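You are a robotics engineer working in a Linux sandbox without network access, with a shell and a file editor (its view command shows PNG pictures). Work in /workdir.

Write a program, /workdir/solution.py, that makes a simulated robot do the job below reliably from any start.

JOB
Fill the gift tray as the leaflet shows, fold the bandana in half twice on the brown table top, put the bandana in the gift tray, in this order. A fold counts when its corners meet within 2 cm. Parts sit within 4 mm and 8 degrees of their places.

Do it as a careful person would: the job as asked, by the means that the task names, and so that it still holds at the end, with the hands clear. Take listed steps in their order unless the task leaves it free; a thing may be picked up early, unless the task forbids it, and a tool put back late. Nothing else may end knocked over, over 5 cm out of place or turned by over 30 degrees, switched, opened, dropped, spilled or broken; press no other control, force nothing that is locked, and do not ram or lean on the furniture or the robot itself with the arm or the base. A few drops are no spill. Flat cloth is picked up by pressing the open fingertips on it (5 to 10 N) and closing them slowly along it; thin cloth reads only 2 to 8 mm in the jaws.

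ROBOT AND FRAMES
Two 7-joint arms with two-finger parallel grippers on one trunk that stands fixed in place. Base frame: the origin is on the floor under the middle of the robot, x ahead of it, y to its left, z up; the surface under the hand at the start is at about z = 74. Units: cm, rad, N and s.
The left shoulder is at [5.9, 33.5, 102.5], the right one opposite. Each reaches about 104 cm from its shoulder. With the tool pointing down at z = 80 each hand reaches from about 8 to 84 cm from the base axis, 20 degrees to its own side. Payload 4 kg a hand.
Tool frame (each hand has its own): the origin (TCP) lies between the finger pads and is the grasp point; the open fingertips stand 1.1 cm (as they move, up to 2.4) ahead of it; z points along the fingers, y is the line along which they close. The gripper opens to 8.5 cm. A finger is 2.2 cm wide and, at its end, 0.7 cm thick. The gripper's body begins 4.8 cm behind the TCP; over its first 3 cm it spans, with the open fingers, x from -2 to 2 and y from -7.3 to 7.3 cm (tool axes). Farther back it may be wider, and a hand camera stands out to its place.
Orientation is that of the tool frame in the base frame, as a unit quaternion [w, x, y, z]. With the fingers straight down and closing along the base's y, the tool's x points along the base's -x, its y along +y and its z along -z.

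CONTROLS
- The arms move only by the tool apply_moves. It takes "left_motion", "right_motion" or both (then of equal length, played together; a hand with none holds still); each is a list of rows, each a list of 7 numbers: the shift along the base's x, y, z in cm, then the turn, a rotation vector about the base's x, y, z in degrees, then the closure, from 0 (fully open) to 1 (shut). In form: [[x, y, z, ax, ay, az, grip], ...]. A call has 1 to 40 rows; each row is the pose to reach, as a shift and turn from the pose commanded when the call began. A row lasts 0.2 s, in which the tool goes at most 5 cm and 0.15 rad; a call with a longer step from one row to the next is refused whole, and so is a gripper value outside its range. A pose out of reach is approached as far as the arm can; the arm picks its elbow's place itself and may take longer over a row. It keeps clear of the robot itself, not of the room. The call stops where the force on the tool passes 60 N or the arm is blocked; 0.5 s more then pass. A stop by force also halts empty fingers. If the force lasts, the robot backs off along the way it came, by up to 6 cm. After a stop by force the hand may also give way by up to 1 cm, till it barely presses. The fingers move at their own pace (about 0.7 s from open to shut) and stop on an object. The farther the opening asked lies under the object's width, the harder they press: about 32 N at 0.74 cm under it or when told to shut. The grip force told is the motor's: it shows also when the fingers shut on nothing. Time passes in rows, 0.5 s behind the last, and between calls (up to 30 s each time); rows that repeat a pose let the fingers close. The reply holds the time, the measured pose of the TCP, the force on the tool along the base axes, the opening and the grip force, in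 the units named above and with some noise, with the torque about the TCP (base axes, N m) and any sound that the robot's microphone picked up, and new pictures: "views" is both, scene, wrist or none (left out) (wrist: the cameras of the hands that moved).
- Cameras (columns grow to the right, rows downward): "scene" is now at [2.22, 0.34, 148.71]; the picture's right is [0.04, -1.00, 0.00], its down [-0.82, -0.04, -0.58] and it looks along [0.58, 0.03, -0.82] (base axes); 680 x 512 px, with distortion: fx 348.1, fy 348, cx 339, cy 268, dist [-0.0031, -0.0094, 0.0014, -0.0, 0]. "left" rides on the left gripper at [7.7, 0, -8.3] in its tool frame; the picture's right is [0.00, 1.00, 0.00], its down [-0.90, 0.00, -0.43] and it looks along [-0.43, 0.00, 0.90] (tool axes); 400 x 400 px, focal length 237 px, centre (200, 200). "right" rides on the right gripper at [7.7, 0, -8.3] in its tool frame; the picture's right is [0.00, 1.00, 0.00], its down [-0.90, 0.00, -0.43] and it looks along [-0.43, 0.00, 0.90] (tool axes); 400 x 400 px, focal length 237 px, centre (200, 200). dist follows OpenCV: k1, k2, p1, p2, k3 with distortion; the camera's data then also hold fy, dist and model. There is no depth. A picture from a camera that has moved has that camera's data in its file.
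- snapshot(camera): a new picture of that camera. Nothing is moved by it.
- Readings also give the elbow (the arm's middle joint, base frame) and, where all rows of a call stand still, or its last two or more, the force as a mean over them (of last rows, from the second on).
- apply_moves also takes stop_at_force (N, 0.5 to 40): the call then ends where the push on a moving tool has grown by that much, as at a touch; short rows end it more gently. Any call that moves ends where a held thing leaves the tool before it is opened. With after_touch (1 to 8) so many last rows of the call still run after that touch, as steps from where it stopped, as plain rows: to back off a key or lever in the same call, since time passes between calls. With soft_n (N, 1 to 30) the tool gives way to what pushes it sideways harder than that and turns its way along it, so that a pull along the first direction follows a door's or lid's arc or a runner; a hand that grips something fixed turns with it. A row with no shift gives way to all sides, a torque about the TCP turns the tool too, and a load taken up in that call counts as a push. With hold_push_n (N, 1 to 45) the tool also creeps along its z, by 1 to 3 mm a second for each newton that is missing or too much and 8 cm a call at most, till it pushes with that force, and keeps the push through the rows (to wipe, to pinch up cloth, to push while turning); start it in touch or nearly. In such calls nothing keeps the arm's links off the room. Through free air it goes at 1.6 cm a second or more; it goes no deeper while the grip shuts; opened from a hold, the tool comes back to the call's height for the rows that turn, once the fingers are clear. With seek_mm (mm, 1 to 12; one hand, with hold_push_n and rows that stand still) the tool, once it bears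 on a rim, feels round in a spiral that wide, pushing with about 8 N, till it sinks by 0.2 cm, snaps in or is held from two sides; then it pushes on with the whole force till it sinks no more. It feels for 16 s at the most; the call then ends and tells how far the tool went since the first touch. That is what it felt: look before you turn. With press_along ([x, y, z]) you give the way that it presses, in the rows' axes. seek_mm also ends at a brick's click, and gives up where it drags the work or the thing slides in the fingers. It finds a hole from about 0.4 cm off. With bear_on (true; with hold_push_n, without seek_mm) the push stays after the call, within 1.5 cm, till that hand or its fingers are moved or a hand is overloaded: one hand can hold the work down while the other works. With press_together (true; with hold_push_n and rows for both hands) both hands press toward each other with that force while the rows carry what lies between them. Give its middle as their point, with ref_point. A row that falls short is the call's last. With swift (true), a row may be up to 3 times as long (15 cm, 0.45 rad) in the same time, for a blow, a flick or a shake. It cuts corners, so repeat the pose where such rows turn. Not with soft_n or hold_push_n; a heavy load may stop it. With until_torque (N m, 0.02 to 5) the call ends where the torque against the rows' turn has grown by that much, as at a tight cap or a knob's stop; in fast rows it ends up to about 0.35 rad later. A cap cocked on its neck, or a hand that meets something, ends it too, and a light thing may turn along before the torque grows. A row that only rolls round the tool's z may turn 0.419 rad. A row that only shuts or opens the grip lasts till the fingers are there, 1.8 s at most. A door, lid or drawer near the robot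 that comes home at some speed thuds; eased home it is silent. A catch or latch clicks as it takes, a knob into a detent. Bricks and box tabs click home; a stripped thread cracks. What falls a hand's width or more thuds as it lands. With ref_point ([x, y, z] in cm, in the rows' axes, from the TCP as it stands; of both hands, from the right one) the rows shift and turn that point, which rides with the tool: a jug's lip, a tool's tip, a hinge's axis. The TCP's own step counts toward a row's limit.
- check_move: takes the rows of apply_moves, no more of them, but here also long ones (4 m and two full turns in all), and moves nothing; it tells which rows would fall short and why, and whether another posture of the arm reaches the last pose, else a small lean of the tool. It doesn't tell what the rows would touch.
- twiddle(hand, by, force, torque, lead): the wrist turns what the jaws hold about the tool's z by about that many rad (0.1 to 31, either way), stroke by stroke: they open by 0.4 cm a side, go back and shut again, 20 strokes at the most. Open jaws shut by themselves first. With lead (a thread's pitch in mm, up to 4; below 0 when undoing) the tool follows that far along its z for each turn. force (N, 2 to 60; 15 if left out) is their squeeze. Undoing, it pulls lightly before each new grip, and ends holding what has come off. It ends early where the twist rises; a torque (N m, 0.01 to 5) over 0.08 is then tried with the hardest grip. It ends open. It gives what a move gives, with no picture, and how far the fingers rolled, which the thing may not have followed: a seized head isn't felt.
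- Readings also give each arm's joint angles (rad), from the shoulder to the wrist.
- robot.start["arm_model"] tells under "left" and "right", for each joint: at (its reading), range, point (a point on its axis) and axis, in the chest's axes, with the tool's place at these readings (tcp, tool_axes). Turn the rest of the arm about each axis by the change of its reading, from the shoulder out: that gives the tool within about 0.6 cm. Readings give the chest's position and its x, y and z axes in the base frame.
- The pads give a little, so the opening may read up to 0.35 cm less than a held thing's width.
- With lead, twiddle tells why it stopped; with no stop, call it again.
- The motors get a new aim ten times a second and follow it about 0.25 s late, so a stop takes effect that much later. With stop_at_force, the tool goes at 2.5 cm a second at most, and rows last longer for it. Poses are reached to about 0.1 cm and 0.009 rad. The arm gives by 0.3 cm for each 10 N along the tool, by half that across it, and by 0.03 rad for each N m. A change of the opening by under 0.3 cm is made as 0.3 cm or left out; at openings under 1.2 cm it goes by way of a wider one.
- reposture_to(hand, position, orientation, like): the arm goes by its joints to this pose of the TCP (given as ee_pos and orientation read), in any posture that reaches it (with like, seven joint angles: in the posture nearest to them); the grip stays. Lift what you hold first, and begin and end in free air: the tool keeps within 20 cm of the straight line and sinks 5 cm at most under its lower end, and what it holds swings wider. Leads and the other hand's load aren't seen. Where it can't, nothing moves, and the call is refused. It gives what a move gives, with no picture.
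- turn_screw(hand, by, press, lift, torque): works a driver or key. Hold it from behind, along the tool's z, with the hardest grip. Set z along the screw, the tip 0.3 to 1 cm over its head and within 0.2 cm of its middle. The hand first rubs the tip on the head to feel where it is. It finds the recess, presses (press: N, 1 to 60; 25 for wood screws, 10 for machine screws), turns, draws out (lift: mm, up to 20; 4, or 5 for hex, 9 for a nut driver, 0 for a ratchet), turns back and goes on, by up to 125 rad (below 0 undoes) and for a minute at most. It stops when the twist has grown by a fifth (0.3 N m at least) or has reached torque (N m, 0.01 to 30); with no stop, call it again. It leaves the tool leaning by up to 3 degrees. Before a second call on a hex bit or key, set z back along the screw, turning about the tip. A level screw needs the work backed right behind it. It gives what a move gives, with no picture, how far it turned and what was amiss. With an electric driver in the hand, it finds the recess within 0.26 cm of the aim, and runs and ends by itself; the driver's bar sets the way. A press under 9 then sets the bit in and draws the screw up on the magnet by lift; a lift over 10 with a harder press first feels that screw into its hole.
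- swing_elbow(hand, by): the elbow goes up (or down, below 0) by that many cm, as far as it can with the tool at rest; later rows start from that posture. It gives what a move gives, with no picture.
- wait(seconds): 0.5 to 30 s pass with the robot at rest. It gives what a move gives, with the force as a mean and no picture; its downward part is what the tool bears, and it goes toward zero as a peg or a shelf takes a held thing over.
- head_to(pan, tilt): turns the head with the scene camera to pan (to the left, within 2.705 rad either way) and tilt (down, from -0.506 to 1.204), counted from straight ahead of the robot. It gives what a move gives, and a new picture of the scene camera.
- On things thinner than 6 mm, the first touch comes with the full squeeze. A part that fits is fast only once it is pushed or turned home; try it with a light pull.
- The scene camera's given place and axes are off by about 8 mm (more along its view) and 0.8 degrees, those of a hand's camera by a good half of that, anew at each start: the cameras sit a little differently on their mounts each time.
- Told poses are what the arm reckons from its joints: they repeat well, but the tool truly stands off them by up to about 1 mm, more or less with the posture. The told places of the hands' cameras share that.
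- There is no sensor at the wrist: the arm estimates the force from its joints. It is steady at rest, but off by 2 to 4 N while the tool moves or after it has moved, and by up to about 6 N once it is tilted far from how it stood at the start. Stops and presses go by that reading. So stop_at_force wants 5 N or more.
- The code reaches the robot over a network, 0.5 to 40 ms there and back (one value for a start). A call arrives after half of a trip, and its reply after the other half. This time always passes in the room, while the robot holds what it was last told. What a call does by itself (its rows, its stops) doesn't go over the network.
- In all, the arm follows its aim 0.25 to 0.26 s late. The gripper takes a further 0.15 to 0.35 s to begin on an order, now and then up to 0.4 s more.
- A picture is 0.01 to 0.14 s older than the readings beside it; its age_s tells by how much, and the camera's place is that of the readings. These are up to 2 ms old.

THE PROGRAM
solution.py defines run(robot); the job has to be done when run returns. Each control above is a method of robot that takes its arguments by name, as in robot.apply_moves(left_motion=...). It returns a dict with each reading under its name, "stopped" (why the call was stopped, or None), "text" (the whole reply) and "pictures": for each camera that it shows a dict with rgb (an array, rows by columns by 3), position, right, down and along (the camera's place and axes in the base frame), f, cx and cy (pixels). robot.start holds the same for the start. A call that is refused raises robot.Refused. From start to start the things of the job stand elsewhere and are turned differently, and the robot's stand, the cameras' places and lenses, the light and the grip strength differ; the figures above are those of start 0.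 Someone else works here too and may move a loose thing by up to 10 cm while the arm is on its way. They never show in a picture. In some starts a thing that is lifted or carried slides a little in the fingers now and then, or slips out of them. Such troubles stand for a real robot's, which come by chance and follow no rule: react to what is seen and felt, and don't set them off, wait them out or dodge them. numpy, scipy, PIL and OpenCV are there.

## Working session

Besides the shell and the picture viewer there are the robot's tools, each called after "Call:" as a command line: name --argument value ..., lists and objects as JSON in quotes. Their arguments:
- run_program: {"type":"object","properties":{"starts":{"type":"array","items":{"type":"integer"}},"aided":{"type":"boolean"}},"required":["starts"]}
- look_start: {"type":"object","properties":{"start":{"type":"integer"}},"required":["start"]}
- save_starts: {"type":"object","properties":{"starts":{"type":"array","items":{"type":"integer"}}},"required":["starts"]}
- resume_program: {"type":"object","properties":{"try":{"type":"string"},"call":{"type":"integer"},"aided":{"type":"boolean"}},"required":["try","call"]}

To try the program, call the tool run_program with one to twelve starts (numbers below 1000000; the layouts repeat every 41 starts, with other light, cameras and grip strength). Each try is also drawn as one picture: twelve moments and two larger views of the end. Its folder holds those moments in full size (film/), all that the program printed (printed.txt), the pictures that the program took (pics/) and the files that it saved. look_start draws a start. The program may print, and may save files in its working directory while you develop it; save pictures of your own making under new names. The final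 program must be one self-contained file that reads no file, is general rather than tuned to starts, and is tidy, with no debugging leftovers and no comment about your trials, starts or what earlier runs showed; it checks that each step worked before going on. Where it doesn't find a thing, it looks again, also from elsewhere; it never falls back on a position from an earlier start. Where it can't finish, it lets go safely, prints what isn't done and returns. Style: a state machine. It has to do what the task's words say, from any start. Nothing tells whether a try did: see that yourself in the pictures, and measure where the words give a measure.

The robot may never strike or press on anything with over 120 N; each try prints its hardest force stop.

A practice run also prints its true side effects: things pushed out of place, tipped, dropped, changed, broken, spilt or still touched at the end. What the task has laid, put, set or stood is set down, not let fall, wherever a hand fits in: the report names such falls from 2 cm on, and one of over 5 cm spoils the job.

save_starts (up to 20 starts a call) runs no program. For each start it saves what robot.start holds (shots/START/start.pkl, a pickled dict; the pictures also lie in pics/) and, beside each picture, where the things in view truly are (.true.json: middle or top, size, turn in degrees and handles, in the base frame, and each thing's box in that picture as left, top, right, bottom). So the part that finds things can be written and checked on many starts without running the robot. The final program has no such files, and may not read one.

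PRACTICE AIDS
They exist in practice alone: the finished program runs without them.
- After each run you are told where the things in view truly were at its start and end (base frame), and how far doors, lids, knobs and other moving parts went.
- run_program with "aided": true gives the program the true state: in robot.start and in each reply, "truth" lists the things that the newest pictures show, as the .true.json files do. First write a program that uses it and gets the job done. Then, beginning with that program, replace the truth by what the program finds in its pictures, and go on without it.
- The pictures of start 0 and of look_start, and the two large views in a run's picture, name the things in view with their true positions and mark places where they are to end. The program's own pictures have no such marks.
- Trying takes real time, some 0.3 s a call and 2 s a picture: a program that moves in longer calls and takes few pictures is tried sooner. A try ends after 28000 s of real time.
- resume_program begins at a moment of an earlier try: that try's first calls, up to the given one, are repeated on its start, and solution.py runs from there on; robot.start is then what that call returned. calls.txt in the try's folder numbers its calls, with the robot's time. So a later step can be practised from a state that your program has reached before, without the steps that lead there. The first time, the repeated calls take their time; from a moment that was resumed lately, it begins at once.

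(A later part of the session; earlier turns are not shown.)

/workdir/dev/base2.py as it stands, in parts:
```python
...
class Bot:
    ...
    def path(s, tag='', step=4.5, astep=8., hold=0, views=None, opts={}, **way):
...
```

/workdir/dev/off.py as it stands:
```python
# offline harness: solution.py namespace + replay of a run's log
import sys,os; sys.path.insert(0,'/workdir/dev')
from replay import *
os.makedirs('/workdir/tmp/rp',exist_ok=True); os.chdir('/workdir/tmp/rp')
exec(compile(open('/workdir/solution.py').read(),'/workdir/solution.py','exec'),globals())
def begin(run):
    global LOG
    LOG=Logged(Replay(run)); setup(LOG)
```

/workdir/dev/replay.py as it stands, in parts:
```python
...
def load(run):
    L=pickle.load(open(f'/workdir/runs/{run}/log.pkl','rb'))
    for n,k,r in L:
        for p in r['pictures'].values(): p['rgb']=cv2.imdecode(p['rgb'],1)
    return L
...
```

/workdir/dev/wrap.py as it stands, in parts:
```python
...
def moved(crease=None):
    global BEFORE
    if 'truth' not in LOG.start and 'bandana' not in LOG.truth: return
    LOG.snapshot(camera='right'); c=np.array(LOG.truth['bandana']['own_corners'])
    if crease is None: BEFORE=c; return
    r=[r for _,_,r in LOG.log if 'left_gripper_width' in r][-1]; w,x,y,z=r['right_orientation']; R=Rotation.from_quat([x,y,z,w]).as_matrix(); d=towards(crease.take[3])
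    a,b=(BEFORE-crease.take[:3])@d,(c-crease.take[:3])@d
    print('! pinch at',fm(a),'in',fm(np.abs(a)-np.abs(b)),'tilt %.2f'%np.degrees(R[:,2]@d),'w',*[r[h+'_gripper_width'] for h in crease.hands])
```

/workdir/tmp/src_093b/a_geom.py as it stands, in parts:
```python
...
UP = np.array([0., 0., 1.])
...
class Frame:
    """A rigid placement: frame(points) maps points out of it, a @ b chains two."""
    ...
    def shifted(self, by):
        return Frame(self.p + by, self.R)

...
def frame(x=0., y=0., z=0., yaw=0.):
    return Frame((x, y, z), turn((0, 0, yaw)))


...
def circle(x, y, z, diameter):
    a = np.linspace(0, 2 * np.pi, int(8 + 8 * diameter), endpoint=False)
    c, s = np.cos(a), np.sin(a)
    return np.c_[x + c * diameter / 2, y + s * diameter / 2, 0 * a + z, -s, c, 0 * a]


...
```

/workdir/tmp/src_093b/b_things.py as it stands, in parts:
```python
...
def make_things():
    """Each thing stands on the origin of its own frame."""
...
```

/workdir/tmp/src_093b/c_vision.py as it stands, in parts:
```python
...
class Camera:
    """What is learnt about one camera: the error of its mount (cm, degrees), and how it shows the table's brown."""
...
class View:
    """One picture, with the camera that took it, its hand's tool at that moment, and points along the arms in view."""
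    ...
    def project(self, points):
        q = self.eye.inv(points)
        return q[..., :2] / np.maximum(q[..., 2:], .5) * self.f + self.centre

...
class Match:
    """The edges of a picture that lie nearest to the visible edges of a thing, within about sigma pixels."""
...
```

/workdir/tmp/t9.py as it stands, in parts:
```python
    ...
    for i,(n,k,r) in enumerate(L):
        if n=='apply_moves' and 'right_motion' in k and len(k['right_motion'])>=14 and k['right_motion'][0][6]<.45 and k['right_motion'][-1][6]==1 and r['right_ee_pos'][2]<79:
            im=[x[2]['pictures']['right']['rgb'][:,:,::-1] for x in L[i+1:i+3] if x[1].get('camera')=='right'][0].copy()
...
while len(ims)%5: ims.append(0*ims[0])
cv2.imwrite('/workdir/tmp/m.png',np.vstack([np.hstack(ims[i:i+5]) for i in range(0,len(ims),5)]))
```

```bash
cd /workdir && cat src/c_vision.py && cat src/b_things.py
```

```text
# ---------------------------------------------------------------- seeing

def tip_reach(opening):
    """How far the fingertips stand ahead of the TCP."""
    return np.sqrt(32.66 - (opening / 2 - .55) ** 2) - 3.255


def finger_shades(opening):
    """Boxes in the tool frame that cover all that the palm and the fingers hide from the hand's camera."""
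    tip, palm = tip_reach(opening), Solid(0, 0, (3.6, 7), -8, -4.9)
    return [palm] + [Solid(0, side * (opening / 2 + middle), size, tip - far, tip - near) for side in (-1, 1)
                     for middle, size, far, near in ((.6, (2.6, 1.6), 2, -.2), (1., (2.8, 2.4), 4, 1.2), (1.9, (3.6, 4.2), 7.5, 3))]


class Camera:
    """What is learnt about one camera: the error of its mount (cm, degrees), and how it shows the table's brown."""

    def __init__(self):
        self.mount, self.calibrated, self.brown = np.zeros(6), False, None


class View:
    """One picture, with the camera that took it, its hand's tool at that moment, and points along the arms in view."""

    def __init__(self, picture, camera, tool=None, opening=0., limbs=()):
        axes = np.array([picture['right'], picture['down'], picture['along']]).T
        self.told = Frame(picture['position'], Rotation.from_matrix(axes).as_matrix())
        self.camera, self.tool, self.limbs = camera, tool, limbs
        self.shades = finger_shades(opening) if tool else []
        self.f, self.centre = vec(picture['f'], picture.get('fy', picture['f'])), vec(picture['cx'], picture['cy']) - .5
        rgb = np.asarray(picture['rgb'], np.float32)
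        if picture.get('dist') is not None:
            lens = np.array([[self.f[0], 0, self.centre[0]], [0, self.f[1], self.centre[1]], [0, 0, 1]])
            rgb = cv2.undistort(rgb, lens, vec(*picture['dist']))
        self.rgb, self.size = cv2.GaussianBlur(rgb, (0, 0), .7), vec(*rgb.shape[1::-1])
        if camera.brown is None:
            camera.brown = self.table_colour()

    def colour(self):
        """A mask for each colour, told by red and blue against green and by brightness, all against the table's."""
        logs = np.log(self.rgb + 4) - self.camera.brown
        red, blue, light = logs[..., 0] - logs[..., 1], logs[..., 2] - logs[..., 1], logs.mean(2)
        brown = (np.abs(red) < .12) & (np.abs(blue + 1.7 * red) < .15)
        return {
            'brown': brown,
            'gold': (blue + 2 * red < -.21) & (blue < -.04) & (red > -.2) & (red < .3),
            'green': (red < -.2) & (blue < np.minimum(-.25 - red, .15)),
            'teal': (red < -.62) & (blue > .22) & (blue < .52),
            'blue': (red < -.1) & (blue > .2 + .7 * np.minimum(-red, .3) + .25 * np.maximum(-.45 - red, 0)),
            'red': (red > .05) & (blue > .08) & (blue + red > .28),
            'pale': (red > -.45) & (red < -.13) & (blue > .02) & (blue < .43) & (light > -.1),
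            'black': (light < -.6) & (red < -.1) & (blue > .05) & (blue < .4)}

    @property
    def eye(self):
        return self.told @ Frame(self.camera.mount[:3], turn(self.camera.mount[3:]))

    def logs_at(self, points):
        pixels = self.project(points)
        return np.log(self.sample(pixels[None, self.inside(pixels)])[0] + 4)

    def table_colour(self):
        """The commonest brown in the direction of the table top."""
        found = self.logs_at(np.array(list(itertools.product(range(35, 90), range(-65, 45), [TABLE])), float))
        tint, middle = found[:, [0, 2]] - found[:, [1]], vec(.33, -.38)
        for width in (.18, .13, .1, .1):
            chosen = norm(tint - middle, axis=1) < width
            middle = np.median(tint[chosen], 0)
        return np.median(found[chosen], 0)

    def take_colours_from(self, tray_pose):
        """The table's sheen shifts its colour in close views; the tray's matt floor is the steadier standard."""
        floor = np.array(list(itertools.product(range(-6, 7), range(-8, 9), [TRAY_WALL])), float)
        self.camera.brown = np.median(self.logs_at(tray_pose(floor)), 0) - (.58, .815, 1.)

    def project(self, points):
        q = self.eye.inv(points)
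        return q[..., :2] / np.maximum(q[..., 2:], .5) * self.f + self.centre

    def inside(self, pixels, margin=1):
        return ((pixels >= margin) & (pixels <= self.size - 1 - margin)).all(-1)

    def ground(self, pixels, z):
        """Where the rays of these pixels meet the level z."""
        eye = self.eye
        rays = np.c_[(pixels - self.centre) / self.f, np.ones(len(pixels))] @ eye.R.T
        return eye.p + rays * ((z - eye.p[2]) / np.minimum(rays[:, 2], -.05))[:, None]

    def sample(self, pixels, image=None):
        pixels = pixels.astype(np.float32)
        return cv2.remap(self.rgb if image is None else image, pixels[..., 0], pixels[..., 1], cv2.INTER_CUBIC,
                         borderMode=cv2.BORDER_REPLICATE)

    def sees(self, points, placed, own=None):
        """Which points are in the picture and hidden neither by the fingers nor by the placed things."""
        eye, seen = self.eye.p, self.inside(self.project(points), 4)
        for thing, pose in placed.items():
            local, origin = pose.inv(points), pose.inv(eye)
            for solid in thing.solids:
                seen &= ~solid.hides(local, origin, -.09 if thing is own else .1)
        for solid in self.shades:
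            seen &= ~solid.hides(self.tool.inv(points), self.tool.inv(eye))
        return seen

    def cover(self, placed):
        """A mask of the pixels that the arms, the fingers and the placed things take up."""
        mask = np.zeros(self.rgb.shape[:2], np.uint8)
        corners = np.array(list(itertools.product((-1, 1), repeat=3)))
        shapes = [(pose, solid, 3 if thing.name == 'leaflet' else .3) for thing, pose in placed.items() for solid in thing.solids]
        for pose, solid, margin in shapes + [(self.tool, solid, 0) for solid in self.shades]:
            points = pose(solid.mid + corners * (solid.half + margin))
            if self.eye.inv(points)[:, 2].max() > 1:
                cv2.fillConvexPoly(mask, cv2.convexHull(np.round(self.project(points)).astype(np.int32)), 1)
        for point in self.limbs:
            depth = self.eye.inv(point)[2]
            if depth > 12:
                cv2.circle(mask, np.round(self.project(point)).astype(int).tolist(), int(8 * self.f[0] / depth), 1, -1)
        return mask > 0

    def cloth(self):
        """A mask of the bandana with its white pattern."""
        teal = cv2.morphologyEx(self.colour['teal'].astype(np.uint8), cv2.MORPH_OPEN, np.ones((2, 2), np.uint8))
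        near = cv2.morphologyEx(teal, cv2.MORPH_CLOSE, np.ones((15, 15), np.uint8))
        return ndimage.binary_fill_holes(near)


class Finder:
    """Finds a thing by colour: a pose is good where its shape covers its colours and just outside they end."""

    def __init__(self, thing, views, others):
        self.thing, self.views, self.maps = thing, views, []
        colours = [solid.colour for solid in thing.looks]
        for view in views:
            unknown = view.cover(others) | view.colour['black'] | view.cloth()
            against = np.where(view.colour['brown'], -1, -.3)
            self.maps.append(np.array([np.pad(np.where(view.colour[c], 1, against) * ~unknown, 1) for c in colours]))
        self.skins = [self.skin(0), self.skin(.7 * thing.grain)]

    def skin(self, grow):
        skins = [solid.grown(grow).skin(self.thing.grain) for solid in self.thing.looks]
        parts = [(points, areas, np.full(len(points), index)) for index, (points, areas) in enumerate(skins)]
        points, areas, colour = (np.concatenate(column) for column in zip(*parts))
        scatter = np.random.default_rng(0).uniform(-.4, .4, points.shape) * self.thing.grain
        return points + np.cross(scatter, areas / norm(areas, axis=1, keepdims=True)), areas, colour

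    def rate(self, R, p):
        """For each pose its score, and the share of its visible area that shows its colours."""
        sums = np.zeros((2, 3, len(p)))
        for view, evidence in zip(self.views, self.maps):
            eye = view.eye
            spin, shift = (eye.R.T @ R).astype(np.float32), eye.inv(p).astype(np.float32)
            for k, (points, areas, colour) in enumerate(self.skins):
                q = spin @ points.T.astype(np.float32) + shift[:, :, None]
                depth = np.maximum(q[:, 2], 2)
                area = np.maximum(-((spin @ areas.T.astype(np.float32)) * q).sum(1), 0) / depth ** 3 * view.f[0] ** 2
                u, v = (np.clip(q[:, i] / depth * view.f[i] + view.centre[i] + 1.5, 0, view.size[i] + 1).astype(int) for i in (0, 1))
                found = evidence[colour, v, u]
                sums[k] += (area * found).sum(1), (area * (found > 0)).sum(1), (area * (found != 0)).sum(1)
        (score, coloured, seen), (_, coloured_wide, seen_wide) = sums
        spill = np.clip((coloured_wide - coloured) / np.maximum(seen_wide - seen, .15 * seen + 1), 0, 1)
        return score + .3 * coloured - 1.2 * spill * coloured, coloured / (seen + 10)

    def spots(self, z, rng):
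        """Places at the level z within the blobs of the thing's colour; those in a blob of about its size count most."""
        spots, chances = [], []
        for view, evidence in zip(self.views, self.maps):
            _, labels, blobs, centres = cv2.connectedComponentsWithStats((evidence[0, 1:-1, 1:-1] > 0).astype(np.uint8))
            v, u = np.nonzero(labels)
            inward = rng.uniform(size=(len(u), 1)) ** .3
            spots.append(view.ground(np.c_[u, v] * (1 - inward) + centres[labels[v, u]] * inward, z))
            area = blobs[labels[v, u], cv2.CC_STAT_AREA] * (norm(spots[-1] - view.eye.p, axis=1) / view.f[0]) ** 2
            ratio = area / (4 * self.thing.looks[0].half[0] * self.thing.looks[0].half[1])
            chances.append(np.minimum(3 * ratio, 1) / np.maximum(ratio / 3, 1) ** 2)
        return np.vstack(spots), np.concatenate(chances)

    def search(self, allowed, floor=lambda spots: TABLE, rests=None, rng=np.random.default_rng(0)):
        """The best pose whose place passes the test allowed, with its score and share; None if nothing shows."""
        best = None
        for rest in rests or self.thing.rests[:1]:
            middle = rest(self.thing.looks[0].mid)
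            spots, chances = self.spots(TABLE + middle[2], rng)
            chances = chances * allowed(spots)
            if not chances.any():
                continue
            count = int(np.clip(np.count_nonzero(chances), 400, 2500))
            tries = np.c_[spots[rng.choice(len(spots), count, p=chances / chances.sum()), :2], rng.uniform(0, 360, count)]
            tries[:, :2] -= (Rotation.from_euler('z', tries[:, 2:], degrees=True).apply(middle))[:, :2]
            for spread in (2., 1.4, 1., .7, .5, .3, .2, .12, .07):
                R = Rotation.from_euler('z', tries[:, 2:], degrees=True).as_matrix()
                p = np.c_[tries[:, :2], np.zeros(len(tries)) + floor(tries[:, :2])] + R @ rest.p
                score, share = self.rate(R @ rest.R, p)
                order = np.argsort(-np.where(allowed(p), score, -np.inf))[:int(4 + 25 * spread)]
                top = (score[order[0]], share[order[0]], Frame(p[order[0]], R[order[0]] @ rest.R))
                scatter = spread * self.thing.grain * vec(1, 1, 50 / self.thing.radius)
                tries = np.vstack([tries[order], np.repeat(tries[order], 8, 0) + rng.normal(size=(8 * len(order), 3)) * scatter])
            if best is None or top[0] > best[0]:
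                best = top
        return best


class Match:
    """The edges of a picture that lie nearest to the visible edges of a thing, within about sigma pixels."""

    def __init__(self, view, thing, placed, sigma):
        self.view, self.thing, pose = view, thing, placed[thing]
        edges = thing.edges[view.sees(pose(thing.edges[:, :3]), placed, thing)]
        self.points, self.count, self.agreeing = edges[:, :3], len(edges), 0
        if not len(edges):
            return
        pixels = view.project(pose(self.points))
        along = view.project(pose(self.points + .05 * edges[:, 3:])) - pixels
        self.normals = along[:, ::-1] * (1, -1) / np.maximum(norm(along, axis=1, keepdims=True), 1e-9)
        steps = np.arange(-3 * sigma - 1, 3 * sigma + 1.01, .5)
        profile = view.sample(pixels[:, None] + self.normals[:, None] * steps[:, None])
        slope, steps = norm(profile[:, 2:] - profile[:, :-2], axis=2), steps[1:-1]
        peak = np.pad((slope[:, 1:-1] >= slope[:, 2:]) & (slope[:, 1:-1] >= slope[:, :-2]), ((0, 0), (1, 1)))
        k = np.clip((peak * np.minimum(slope, 30) * np.exp(-.5 * (steps / sigma) ** 2)).argmax(1), 1, len(steps) - 2)
        rows = np.arange(len(k))
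        before, top, after = slope[rows, k - 1], slope[rows, k], slope[rows, k + 1]
        offset = steps[k] + .25 * (before - after) / np.minimum(before - 2 * top + after, -1e-6) * peak[rows, k]
        self.pixels = pixels + self.normals * offset[:, None]
        self.weights = np.clip((top - 3) / 12, 0, 1) * peak[rows, k]
        self.agreeing = int(((self.weights > .2) & (np.abs(offset) < 1.3)).sum())

    def linear(self, pose):
        """The misses in pixels, and how they change with the thing's pose and with the camera's mount."""
        eye, points = self.view.eye, pose(self.points)
        q = eye.inv(points)
        across = self.normals * self.view.f / q[:, 2:]
        a = np.c_[across, -(across * q[:, :2]).sum(1) / q[:, 2]]
        world = a @ eye.R.T
        miss = ((self.view.project(points) - self.pixels) * self.normals).sum(1)
        return miss, np.c_[world, np.radians(np.cross(points - pose.p, world))], -np.c_[a, np.radians(np.cross(q, a))]


def freedom(shifts, turns, axes=np.eye(3)):
    """How far a pose may be off along and about the given axes (cm, degrees), as the weights of a prior."""
    return np.kron(np.eye(2), axes) @ np.diag(1 / np.r_[shifts, turns] ** 2) @ np.kron(np.eye(2), axes.T)


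ON_THE_TABLE = freedom((3, 3, .02), (.02, .02, 30))


def solve(matches, placed, priors, sigma, camera=None):
    """Moves the things in priors (thing: expected pose and freedom), and the camera's mount, onto the matches."""
    slot = {thing: np.arange(6) + 6 * k + 6 for k, thing in enumerate(priors)}
    for _ in range(3):
        H, g = np.zeros((6 + 6 * len(slot),) * 2), np.zeros(6 + 6 * len(slot))
        H[:6, :6] = np.eye(6) * (3 if camera else 1e12)
        g[:6] = 3 * camera.mount if camera else 0
        for thing, (expected, weight) in priors.items():
            H[np.ix_(slot[thing], slot[thing])] = weight
            g[slot[thing]] = weight @ np.r_[placed[thing].p - expected.p, turn_of(placed[thing].R @ expected.R.T)]
        for match in matches:
            if match.count:
                miss, by_pose, by_mount = match.linear(placed[match.thing])
                J, index = np.c_[by_mount, by_pose], np.r_[:6, slot[match.thing]]
                weight = match.weights / (1 + (miss / (.6 * sigma)) ** 2) ** 2
                H[np.ix_(index, index)] += J.T @ (weight[:, None] * J)
                g[index] += J.T @ (weight * miss)
        step = -np.linalg.solve(H, g)
        for thing, index in slot.items():
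            placed[thing] = placed[thing].shifted(step[index[:3]]).turned(step[index[3:]])
        if camera:
            camera.mount = camera.mount + step[:6]


def fit(views, placed, priors, camera=None, sigmas=(4, 3, 2, 1.4, 1)):
    """Fits the things in priors to the pictures' edges. Tells for each how many edge points agree, and their share."""
    for sigma in sigmas:
        matches = [Match(view, thing, placed, sigma) for view in views for thing in priors]
        solve(matches, placed, priors, sigma, camera)
    result = {}
    for thing in priors:
        agreeing, count = np.sum([(m.agreeing, m.count) for m in matches if m.thing is thing], 0)
        result[thing] = agreeing, agreeing / max(count, 1)
    return result


def find_leaflet(view, others):
    """The leaflet's pose by its foot: a pale line as long as itself, with bare table before it and beside it."""
    x, y = np.meshgrid(np.arange(30, 130, .5), np.arange(-100, 60, .5), indexing='ij')
    pixels, known = view.project(np.stack([x, y, 0 * x + TABLE], -1)), ~view.cover(others) & ~view.cloth()
    contrast = view.sample(pixels, (known * (view.colour['pale'] * 1. - view.colour['brown'])).astype(np.float32)) * view.inside(pixels)
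    offsets, best = np.stack(np.meshgrid(*[np.arange(-30, 30.1, .5)] * 2, 0, indexing='ij'), -1)[:, :, 0], (.55, None)
    for yaw in range(-130, -49, 2):
        along, behind, _ = np.moveaxis(frame(yaw=yaw).inv(offsets), -1, 0)
        face, front = (np.abs(along) < 20.5) & (behind > 0) & (behind < 1.5), (np.abs(along) < 21) & (behind < 0) & (behind > -1.5)
        beside = (np.abs(along) > 22) & (np.abs(along) < 27) & (behind > 0) & (behind < 1.5)
        score = cv2.filter2D(contrast, -1, .4 * face / face.sum() - .3 * front / front.sum() - .3 * beside / beside.sum())
        k = np.unravel_index(score.argmax(), score.shape)
        if score[k] > best[0]:
            best = score[k], frame(x[k], y[k], TABLE, yaw) @ Frame(R=turn((-27, 0, 0)))
    print('  leaflet', best[0], best[1] and (best[1].p, heading(best[1].R[:, 0])))  #D
    return best[1]


def rib_signs(views, placed, tray):
    """How much more the tray's walls show ribs where its pose expects them than at the other end."""
    signs = []
    for end in (1, -1):
        total = 1e-6
        for view, side in itertools.product(views, (-1, 1)):
            grid = np.stack(np.meshgrid(side * np.linspace(10.1, 10.4, 4), end * (SLOT_Y + np.arange(-2, 2.01, .1)), (2.4, 2.95),
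                                        indexing='ij'), -1)
            points = placed[tray](grid.transpose(0, 2, 1, 3).reshape(8, -1, 3))
            if view.sees(points[-1], {t: pose for t, pose in placed.items() if t is not tray}).all():
                light = np.log(view.sample(view.project(points)).mean(2) + 4).reshape(4, 2, -1).mean(0)
                total += np.abs(light - ndimage.gaussian_filter1d(light, 6, mode='nearest'))[:, 6:-6].mean()
        signs.append(total)
    return signs[0] / signs[1]


# ---------------------------------------------------------------- the things (cm)

TABLE = 74.
TRAY_SIZE, TRAY_HEIGHT, TRAY_WALL = (21.8, 28.4), 3., .4
SLOT_Y, INSERT_Y, BED_Y = 6.93, 10.86, -3.9       # the divider, the insert and the bandana in the tray
INSERT_TOP, POCKET_DEPTH, WELL_DEPTH = 3.8, 1.6, 1.6
POCKET_X = {'yellow': -8.2, 'green': -5.1, 'blue': -2., 'pink': 1.1}
WELL_X, PEG_X, PEG_TOP, RING_HEIGHT = 4.75, 8.39, 6.6, 1.5
CLOTH_SIDE, DOT_PITCH = 33., 2.82


class Thing:
    """A rigid thing: its shape and its looks.

    solids are its body, looks the coloured shapes by which it is found, edges the lines by which it is
    measured, spins the turns about its upright axis that leave it as it was, and rests the ways it may lie
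    other than upright."""

    def __init__(self, name, solids, edges, spins=(0,), looks=None, grain=.45, rests=()):
        self.name, self.solids, self.edges, self.spins = name, solids, np.vstack(edges), spins
        self.looks, self.grain, self.rests = looks or solids, grain, [Frame(), *rests]
        self.radius = norm(solids[0].mid[:2]) + norm(solids[0].half[:2])
        self.points = np.vstack([solid.skin(.7)[0] for solid in solids] + [self.edges[::2, :3]])

    def distance(self, points, pose):
        local = pose.inv(points)
        return np.min([solid.distance(local) for solid in self.solids], 0)


def lying(rotation_vector, height):
    return Frame(height * UP, turn(rotation_vector))


def make_things():
    """Each thing stands on the origin of its own frame."""
    (width, length), any_spin = TRAY_SIZE, range(0, 360, 15)
    walls = [Solid(side * (width - TRAY_WALL) / 2, 0, (TRAY_WALL, length), 0, TRAY_HEIGHT) for side in (-1, 1)]
    walls += [Solid(0, side * (length - TRAY_WALL) / 2, (width, TRAY_WALL), 0, TRAY_HEIGHT) for side in (-1, 1)]
    ribs = [(i * 10.25, SLOT_Y + j * .85) for i in (-1, 1) for j in (-1, 1)]
    things = [
        Thing('tray', walls + [Solid(0, 0, TRAY_SIZE, 0, TRAY_WALL)] + [Solid(x, y, (.5, .4), 0, TRAY_HEIGHT) for x, y in ribs],
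              [box_edges((21.86, 28.4), 0, TRAY_HEIGHT)],
              looks=[Solid(0, 0, TRAY_SIZE, 0, TRAY_HEIGHT, 'pale')], grain=2.),
        Thing('divider', [Solid(0, 0, (20.9, 1.2), 0, 3.6, 'gold')], [box_edges((20.9, 1.22), 0, 3.56)], (0, 180), grain=.8,
              rests=[lying((90, 0, 0), .6), lying((0, 7.2, 0), 1.3), lying((0, 0, 0), TRAY_HEIGHT - TRAY_WALL)]),
        Thing('insert', [Solid(0, 0, (20, 5.6), 0, INSERT_TOP, 'red'), Solid(PEG_X, 0, 1.5, INSERT_TOP, PEG_TOP, 'red')],
              [box_edges((20, 5.56), 0, INSERT_TOP), circle(WELL_X, 0, INSERT_TOP, 3.3), circle(PEG_X, 0, PEG_TOP, 1.5)]
              + [rectangle(x, 0, INSERT_TOP, (2.48, 1.67)) for x in POCKET_X.values()]
              + [circle(x, -1.85, INSERT_TOP, 1.2) for x in POCKET_X.values()], grain=1.),
        Thing('pot', [Solid(0, 0, 3.2, 0, 3.3)], [circle(0, 0, 0, 3.15), circle(0, 0, 3.2, 3.22)], any_spin,
              looks=[Solid(0, 0, 3.2, 2.2, 3.2, 'pale')], rests=[lying((90, 0, 0), 1.6)]),
        Thing('leaflet', [Solid(0, 0, (42, .4), 0, 29.7)], [line((-21, 0, 0), (21, 0, 0))])]
    for colour in POCKET_X:
        body, cap = Solid(0, 0, (2.4, 1.6), 0, 3.5, {'yellow': 'gold', 'pink': 'red'}.get(colour, colour)), Solid(0, 0, 1.3, 3.5, 5, 'gold')
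        things.append(Thing(colour, [body, cap], [box_edges((2.37, 1.53), 0, 3.43), circle(0, 0, 4.93, 1.3)], (0, 180),
                            rests=[lying((90, 0, 0), .8), lying((0, 90, 0), 1.2)]))
    for name, looks in (('gold ring', Solid(0, 0, 2.6, .4, RING_HEIGHT, 'gold', 1.5)), ('silver ring', Solid(0, 0, 2.7, 1.4, 1.45, 'pale', 1.8))):
        things.append(Thing(name, [Solid(0, 0, 2.6, 0, RING_HEIGHT)], [circle(0, 0, 1.46, 2.61), circle(0, 0, 1.46, 1.93)],
                            any_spin, looks=[looks], grain=.3, rests=[lying((90, 0, 0), 1.3)]))
    return {thing.name: thing for thing in things}
```

```bash
cd /workdir && cat src/a_geom.py && cat dev/replay.py && sed -n 30,70p dev/e_job.py && grep -n "held\|level\|seat \|slid?" runs/093_start*/calls.log | grep -v STATE | awk -F: '{c[$1]++; if (c[$1]<9) print}' | cut -c1-150
```

```text
import collections
import functools
import heapq
import itertools

import cv2
import numpy as np
from scipy import ndimage
from scipy.spatial.transform import Rotation

# ---------------------------------------------------------------- geometry

UP = np.array([0., 0., 1.])
norm = np.linalg.norm


def vec(*values):
    return np.array(values, float)


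def unit(v):
    return np.asarray(v, float) / max(norm(v), 1e-9)


def at_height(p, z):
    return vec(p[0], p[1], z)


def at_level(points, z):
    return np.c_[points[:, :2], np.full(len(points), z)]


def level(v):
    return unit(at_height(v, 0))


def heading(v):
    return np.degrees(np.arctan2(v[1], v[0]))


def towards(degrees):
    return vec(np.cos(np.radians(degrees)), np.sin(np.radians(degrees)), 0)


def turn(rotation_vector):
    """The rotation matrix of a rotation vector in degrees."""
    return cv2.Rodrigues(np.radians(np.asarray(rotation_vector, float)))[0]


def turn_of(matrix):
    return Rotation.from_matrix(matrix).as_rotvec(degrees=True)


def angle_between(a, b):
    return np.degrees(np.arccos(np.clip(unit(a) @ unit(b), -1, 1)))


def nearest_turn(angle, reference, period=360):
    return angle + period * round((reference - angle) / period)


class Frame:
    """A rigid placement: frame(points) maps points out of it, a @ b chains two."""

    def __init__(self, p=(0, 0, 0), R=np.eye(3)):
        self.p, self.R = np.array(p, float), np.array(R, float)

    def __call__(self, points):
        return np.asarray(points, float) @ self.R.T + self.p

    def __matmul__(self, other):
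        return Frame(self(other.p), self.R @ other.R)

    @property
    def inv(self):
        return Frame(-self.R.T @ self.p, self.R.T)

    def shifted(self, by):
        return Frame(self.p + by, self.R)

    def turned(self, rotation_vector):
        """Turned about its own origin, by a vector in the outer axes."""
        return Frame(self.p, turn(rotation_vector) @ self.R)


def frame(x=0., y=0., z=0., yaw=0.):
    return Frame((x, y, z), turn((0, 0, yaw)))


class Solid:
    """An upright box or cylinder in the frame of the thing that it belongs to."""

    def __init__(self, x, y, size, z0, z1, colour=None, bore=0.):
        self.round, self.bore = np.isscalar(size), bore
        sx, sy = (size, size) if self.round else size
        self.mid, self.half = vec(x, y, (z0 + z1) / 2), vec(sx, sy, z1 - z0) / 2
        self.colour = colour

    def distance(self, points):
        """How far the points lie outside; below zero inside."""
        q = np.abs(points - self.mid)
        if self.round:
            q = np.stack([np.hypot(q[..., 0], q[..., 1]), q[..., 2]], -1) - self.half[1:]
        else:
            q = q - self.half
        return norm(np.maximum(q, 0), axis=-1) + np.minimum(q.max(-1), 0)

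    def hides(self, points, eye, grow=0.):
        """Whether the solid lies between each point and the eye."""
        o, d, half = points - self.mid, eye - points, self.half + grow
        d = np.where(np.abs(d) < 1e-9, 1e-9, d)
        a, b = (-half - o) / d, (half - o) / d
        enter, leave = np.minimum(a, b).max(1), np.maximum(a, b).min(1)
        if self.round:
            dd, od = (d[:, :2] ** 2).sum(1), (o * d)[:, :2].sum(1)
            root = np.sqrt(np.maximum(od ** 2 - dd * ((o[:, :2] ** 2).sum(1) - half[0] ** 2), 0))
            enter, leave = np.maximum(enter, (-od - root) / dd), np.minimum(leave, (root - od) / dd)
        return np.minimum(leave, 1) > np.maximum(enter, 0)

    def grown(self, by):
        size = 2 * (self.half[0] if self.round else self.half[:2]) + 2 * by
        return Solid(*self.mid[:2], size, self.mid[2] - 1.1 * self.half[2], self.mid[2] + 1.1 * self.half[2], self.colour, self.bore - 2 * by)

    def skin(self, step):
        """Points on the surface, and the outward area vector that each stands for."""
        def spread(half):
            n = max(2, int(round(2 * half / step)))
            return ((np.arange(n) + .5) / n * 2 - 1) * half, 2 * half / n
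        rows = []
        for axis in [2] if self.round else range(3):
            i, j = (axis + 1) % 3, (axis + 2) % 3
            (us, du), (vs, dv) = spread(self.half[i]), spread(self.half[j])
            for u, v, side in itertools.product(us, vs, (-1, 1)):
                if not self.round or self.bore / 2 <= np.hypot(u, v) < self.half[0]:
                    rows.append(np.r_[np.roll([side * self.half[axis], u, v], axis), np.roll([side * du * dv, 0, 0], axis)])
        if self.round:
            (arcs, du), (zs, dv) = spread(np.pi * self.half[0]), spread(self.half[2])
            for arc, z in itertools.product(arcs, zs):
                out = towards(np.degrees(arc / self.half[0]))
                rows.append(np.r_[out * self.half[0] + z * UP, out * du * dv])
        return np.array(rows)[:, :3] + self.mid, np.array(rows)[:, 3:]


def line(a, b, step=.3):
    """An edge as rows of point and direction."""
    a, b = vec(*a), vec(*b)
    n = int(np.clip(norm(b - a) / step, 2, 24))
    margin = min(.25 / norm(b - a), .3)
    return np.c_[a + np.linspace(margin, 1 - margin, n)[:, None] * (b - a), np.tile(unit(b - a), (n, 1))]


def circle(x, y, z, diameter):
    a = np.linspace(0, 2 * np.pi, int(8 + 8 * diameter), endpoint=False)
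    c, s = np.cos(a), np.sin(a)
    return np.c_[x + c * diameter / 2, y + s * diameter / 2, 0 * a + z, -s, c, 0 * a]


def rectangle(x, y, z, size):
    corners = [(x + i * size[0] / 2, y + j * size[1] / 2, z) for i, j in ((-1, -1), (1, -1), (1, 1), (-1, 1))]
    return np.vstack([line(corners[k - 1], corners[k]) for k in range(4)])


def box_edges(size, z0, z1):
    posts = [line((i * size[0] / 2, j * size[1] / 2, z0), (i * size[0] / 2, j * size[1] / 2, z1))
             for i in (-1, 1) for j in (-1, 1)]
    return np.vstack([rectangle(0, 0, z0, size), rectangle(0, 0, z1, size)] + posts)
import sys,os,pickle,cv2,numpy as np
class Done(Exception): pass
def load(run):
    L=pickle.load(open(f'/workdir/runs/{run}/log.pkl','rb'))
    for n,k,r in L:
        for p in r['pictures'].values(): p['rgb']=cv2.imdecode(p['rgb'],1)
    return L
class Replay:
    class Refused(Exception): pass
    def __init__(s,run): s.L=load(run); s.start=s.L[0][2]; s.i=0
    def __getattr__(s,name):
        def call(**kw):
            s.i+=1
            while s.i<len(s.L) and s.L[s.i][0]!=name and name=='snapshot': s.i+=1
            if s.i>=len(s.L): raise Done()
            if s.L[s.i][0]!=name: s.i-=1
            return s.L[s.i][2]
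        return call
if __name__=='__main__':
    os.makedirs('/workdir/tmp/rp',exist_ok=True); os.chdir('/workdir/tmp/rp')
    G={}; exec(compile(open('/workdir/solution.py').read(),'/workdir/solution.py','exec'),G)
    for r in sys.argv[1:]:
        G['run'](Replay(r)); print('==',r); print(''.join(l for l in open('calls.log') if not l[0].isdigit()))
        def stop(): return None
        setattr(J,until,stop)
    J.survey,keep=getattr(J,first),J.survey
    J.run()
def exp(robot):
    setup(robot); exec(next_job(),globals())
def pinches(*settings):
    """pinch, look, undo, draw a little, again"""
    F.draw_smooth(F.outline()); body.can_go_together=lambda w:True
    def finish(crease,held,least):
        body.view('left'); rows={}
        for h in HANDS:
            way=[crease.ways([crease.take],w)[h][0] for w in np.linspace(0,crease.opening+1,5)]
            rows[h]=[body.arms[h].braced(s,6) for s in way[:1]*2+way+way[-1:]]+[way[-1].but(by=k*UP) for k in (.5,3,6,9)]
        body.send(rows,{}); scene.park('left'); F.place=at_height(crease.take,TABLE); return True
    F.finish=finish; F.__dict__['_sp']=Crease.spread; Crease.spread=lambda s,b:None
    for kw in settings:
        P.update(kw); print('!',kw); F.first_fold(F.outline(),0)
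def side(p,back=17):
    """left camera watches the stow"""
    global probe,moved
    for lean,hd in ((62,-30),(55,-35),(62,-45),(50,-45),(55,-55),(45,-60)):
        s=Stance(vec(*p),hd+180,lean*towards(hd)); s=s.but(by=-back*s.tool.R[:,2])
        if body.can_go('left',scene.way(body.stance('left'),s)) and body.can_go_together({'left':scene.way(body.stance('left'),s)}): break
    print('! side',lean,hd); scene.travel('left',s); p0,m0=probe,moved
    def probe(tag,c=0):
        p0(tag,c)
        if tag=='hang': LOG.snapshot(camera='left')
    def moved(c=None):
        m0(c); LOG.snapshot(camera='left')
    carry=F.carry
    def carry2(crease,w,*a,**k):
        if len(w)>4 and w[0][2]<80:
            carry(crease,w[:3],*a,**k); LOG.snapshot(camera='left'); carry(crease,w[2:-1],*a,**k); LOG.snapshot(camera='left'); return carry(crease,w[-2:],*a,**k)
        carry(crease,w,*a,**k)
    F.carry=carry2
def st(run,call,watch=None,**kw):
    state(run,call)
    if watch:
        o=F.outline(); side(watch); F.outline=lambda f=F.outline,L=[o]: L.pop() if L else f()
    go(until='smooth_bandana',**kw)
runs/093_start48/calls.log:72:  held 62 0.87 [-0.12  0.09  0.03] [ 0.29 -0.    0.29]
runs/093_start48/calls.log:76:  level 0.04 [0.8, -1.4, 4.4]
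runs/093_start48/calls.log:79:  held 64 0.84 [-0.03  0.    0.  ] [0.19 0.   0.16]
runs/093_start48/calls.log:86:  seat divider 1.23 [0.9, 0.4, 4.4]
runs/093_start48/calls.log:91:  level -0.4 [-0.7, -3.8, 14.5]
runs/093_start48/calls.log:94:  held 50 0.88 [ 0.02  0.02 -0.01] [-0.01  0.   -0.15]
runs/093_start48/calls.log:101:  seat divider 1.98 [1.4, 0.0, 2.6]
runs/093_start48/calls.log:106:  level -0.31 [-4.7, -1.1, 14.0]
runs/093_start50/calls.log:56:  held 32 0.97 [-0.08 -0.04  0.01] [-0.15 -0.   -0.01]
runs/093_start50/calls.log:60:  level 0.1 [-2.8, 0.3, 0.9]
runs/093_start50/calls.log:63:  held 29 0.85 [ 0.03 -0.01 -0.01] [-0.05  0.    0.16]
runs/093_start50/calls.log:70:  seat divider -0.26 [0.1, -1.8, 0.1]
runs/093_start50/calls.log:95:  held 181 0.75 [-0.19  0.02 -0.03] [ 0.09 -0.13 -0.46]
runs/093_start50/calls.log:101:  seat insert -0.04 [0.3, -0.4, -0.1]
runs/093_start50/calls.log:125:  held 36 0.97 [-0.06  0.05  0.  ] [ 0.16 -0.02  0.02]
runs/093_start50/calls.log:129:  held 33 0.92 [-0.01  0.03 -0.  ] [0.08 0.18 0.01]
runs/093_start55/calls.log:56:  held 48 1.0 [-0.01  0.02  0.01] [ 0.05 -0.    0.13]
runs/093_start55/calls.log:60:  level 0.15 [0.9, 1.5, 0.4]
runs/093_start55/calls.log:63:  held 47 0.96 [ 0.04  0.01 -0.  ] [ 0.01  0.   -0.12]
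runs/093_start55/calls.log:70:  seat divider 1.95 [0.8, 0.1, 0.0]
runs/093_start55/calls.log:75:  level -0.27 [0.3, -0.9, 0.3]
runs/093_start55/calls.log:78:  held 49 1.0 [ 0.    0.01 -0.  ] [ 0.02  0.   -0.11]
runs/093_start55/calls.log:85:  seat divider -0.29 [1.7, 0.6, -0.7]
runs/093_start55/calls.log:111:  held 214 0.82 [ 0.19 -0.01  0.01] [-0.05  0.31 -0.05]
runs/093_start57/calls.log:66:  held 26 0.76 [-0.09  0.03  0.01] [ 0.07 -0.   -0.06]
runs/093_start57/calls.log:70:  level -0.04 [0.2, -0.1, 3.3]
runs/093_start57/calls.log:73:  held 21 0.6 [-0.08  0.01 -0.01] [ 0.03  0.   -0.14]
runs/093_start57/calls.log:80:  seat divider 2.07 [0.9, -0.8, 1.0]
runs/093_start57/calls.log:85:  level -0.3 [-5.0, 2.6, 15.5]
runs/093_start57/calls.log:88:  held 19 0.53 [0. 0. 0.] [0. 0. 0.]
runs/093_start57/calls.log:96:  seat divider 0.38 [0.4, 0.6, 5.9]
runs/093_start57/calls.log:122:  held 178 0.77 [-0.02  0.07  0.02] [ 0.27  0.57 -0.13]
runs/093_start62/calls.log:53:  held 42 0.86 [ 0.03  0.05 -0.  ] [0.23 0.   0.32]
runs/093_start62/calls.log:57:  level 0.17 [-0.4, 1.0, -1.1]
runs/093_start62/calls.log:60:  held 46 0.87 [-0.    0.04 -0.  ] [ 0.34  0.   -0.03]
runs/093_start62/calls.log:67:  seat divider -0.25 [0.2, 1.5, 1.3]
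runs/093_start62/calls.log:95:  held 193 0.79 [ 0.12  0.12 -0.  ] [0.34 0.38 0.09]
runs/093_start62/calls.log:101:  seat insert -0.03 [0.1, 0.8, -0.9]
runs/093_start62/calls.log:123:  slid? (np.int64(34), np.float64(1.0)) (np.int64(24), np.float64(0.6153846153846154))
runs/093_start62/calls.log:124:  held 34 1.0 [0.18 0.09 0.07] [ 0.23 -0.08  0.12]
runs/093_start66/calls.log:68:  held 16 0.27 [0. 0. 0.] [0. 0. 0.]
runs/093_start66/calls.log:81:    self.level_divider(spin)
runs/093_start66/calls.log:83:  File "solution.py", line 1307, in level_divider
```

```bash
cd /workdir && ls runs | tr '\n' ' ' | tail -c 1500; cat > tmp/h1.py <<'E'
import sys,glob; sys.path.insert(0,'/workdir/dev')
from off import *
out=[]
for d in sorted(glob.glob('/workdir/runs/0[5-9]*/states.pkl')):
    run=d.split('/')[-2]; S=pickle.load(open(d,'rb')); S=[s for k,s in sorted(S.items()) if s['name']=='seat_part']
    if not S: continue
    L=pickle.load(open(f'/workdir/runs/{run}/log.pkl','rb')); last={}
    for i,(n,k,r) in enumerate(L):
        last={**last,**r}
        if n=='snapshot' and k['camera']=='right' and .9<last['right_gripper_width']<1.3 and last['right_grasp_force']>20 and 'truth' in r:
            t=[t for t in r['truth'] if t['name']=='divider bar']
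            if t: out.append((run,i,{k:v for k,v in last.items() if k!='truth'},t[0],S[0]['cams']['right'],S[0]['placed']))
print(len(out),collections.Counter(o[0] for o in out)); print(out[0][3]); pickle.dump(out,open('/workdir/tmp/held_div.pkl','wb'))
E
python3 tmp/h1.py
```

```text
 008_start37 009_start28 009_start37 010_start37 011_start28 011_start37 012_start14 012_start21 012_start7 013_start0 013_start1 014_start1 014_start2 014_start3 014_start4 015_start2 015_start3 015_start4 015_start5 016_start2 016_start3 016_start4 016_start6 016_start8 016_start9 017_start17 017_start2 017_start25 017_start3 017_start6 017_start9 018_start23 018_start34 019_start3 020_start3 021_start3 022_start3 023_start3 024_start3 025_start3 026_start3 027_start3 028_start3 029_start3 030_start3 031_start3 032_start3 033_start3 034_start3 035_start3 036_start3 037_start3 038_start3 039_start3 040_start3 041_start3 042_start3 043_start3 044_start3 045_start3 046_start3 047_start3 048_start3 049_start3 050_start3 051_start3 052_start3 053_start3 054_start3 055_start3 056_start3 057_start3 058_start3 059_start3 060_start3 061_start3 062_start3 063_start3 064_start3 065_start3 066_start3 067_start3 068_start3 069_start3 070_start3 071_start3 072_start3 073_start3 074_start3 075_start3 076_start3 077_start3 078_start3 079_start3 080_start3 081_start3 082_start3 083_start3 084_start3 085_start2 085_start6 086_start6 087_start6 088_start6 089_start6 090_start6 091_start6 092_start14 092_start2 092_start21 092_start4 093_start48 093_start50 093_start55 093_start57 093_start62 093_start66 094_start55 095_start55 096_start55 097_start55 098_start55 099_start55 100_start55 101_start55 102_start55 103_start55 104_start55 105_start55 106_start55 107_start55 108_start55 109_start55 54 Counter({'093_start48':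 29, '092_start14': 6, '093_start66': 5, '093_start55': 3, '093_start57': 3, '092_start2': 2, '092_start21': 2, '092_start4': 2, '093_start62': 2})
{'name': 'divider bar', 'centre': [63.1, -54.0, 88.6], 'size': [20.9, 1.2, 3.6], 'yaw': -89.0, 'tilt': 1, 'foot_top_z': [86.7, 90.6]}
```

```bash
cd /workdir && cat > tmp/h2.py <<'E'
import sys,glob; sys.path.insert(0,'/workdir/dev')
from off import *
D=pickle.load(open('/workdir/tmp/held_div.pkl','rb'))
def views():
    for run,i,r,t,(m,c,b),placed in D:
        if t['centre'][2]<84: continue
        p=dict(r['pictures']['right']); p['rgb']=cv2.imdecode(p['rgb'],1); cam=Camera(); cam.mount,cam.calibrated,cam.brown=m,c,b
        w,x,y,z=r['right_orientation']; tool=Frame(r['right_ee_pos'],Rotation.from_quat([x,y,z,w]).as_matrix())
        yield run,i,View(p,cam,tool,r['right_gripper_width']),t,placed
if __name__=='__main__':
    T=make_things(); th=T['divider']; ims=[]
    for run,i,v,t,placed in views():
        if run=='093_start48' and i>130 and i%3: continue
        pose=frame(*t['centre'],t['yaw']).shifted(-1.8*UP); m=Match(v,th,{th:pose},1); im=cv2.resize(v.rgb.astype(np.uint8),None,fx=1,fy=1)
        for p in v.project(pose(m.points)): cv2.circle(im,tuple(np.round(p).astype(int).tolist()),1,(255,0,0),-1)
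        cv2.putText(im,f'{run[-7:]} {i} t{t["tilt"]} {m.agreeing}/{m.count}',(5,20),0,.55,(255,255,255),2); ims.append(im)
    ims=ims[::2][:15]; ims+=[0*ims[0]]*(-len(ims)%5)
    cv2.imwrite('/workdir/tmp/m.png',np.vstack([np.hstack(ims[k:k+5]) for k in range(0,len(ims),5)])[...,::-1])
E
python3 tmp/h2.py
```

```text
(no output)
```

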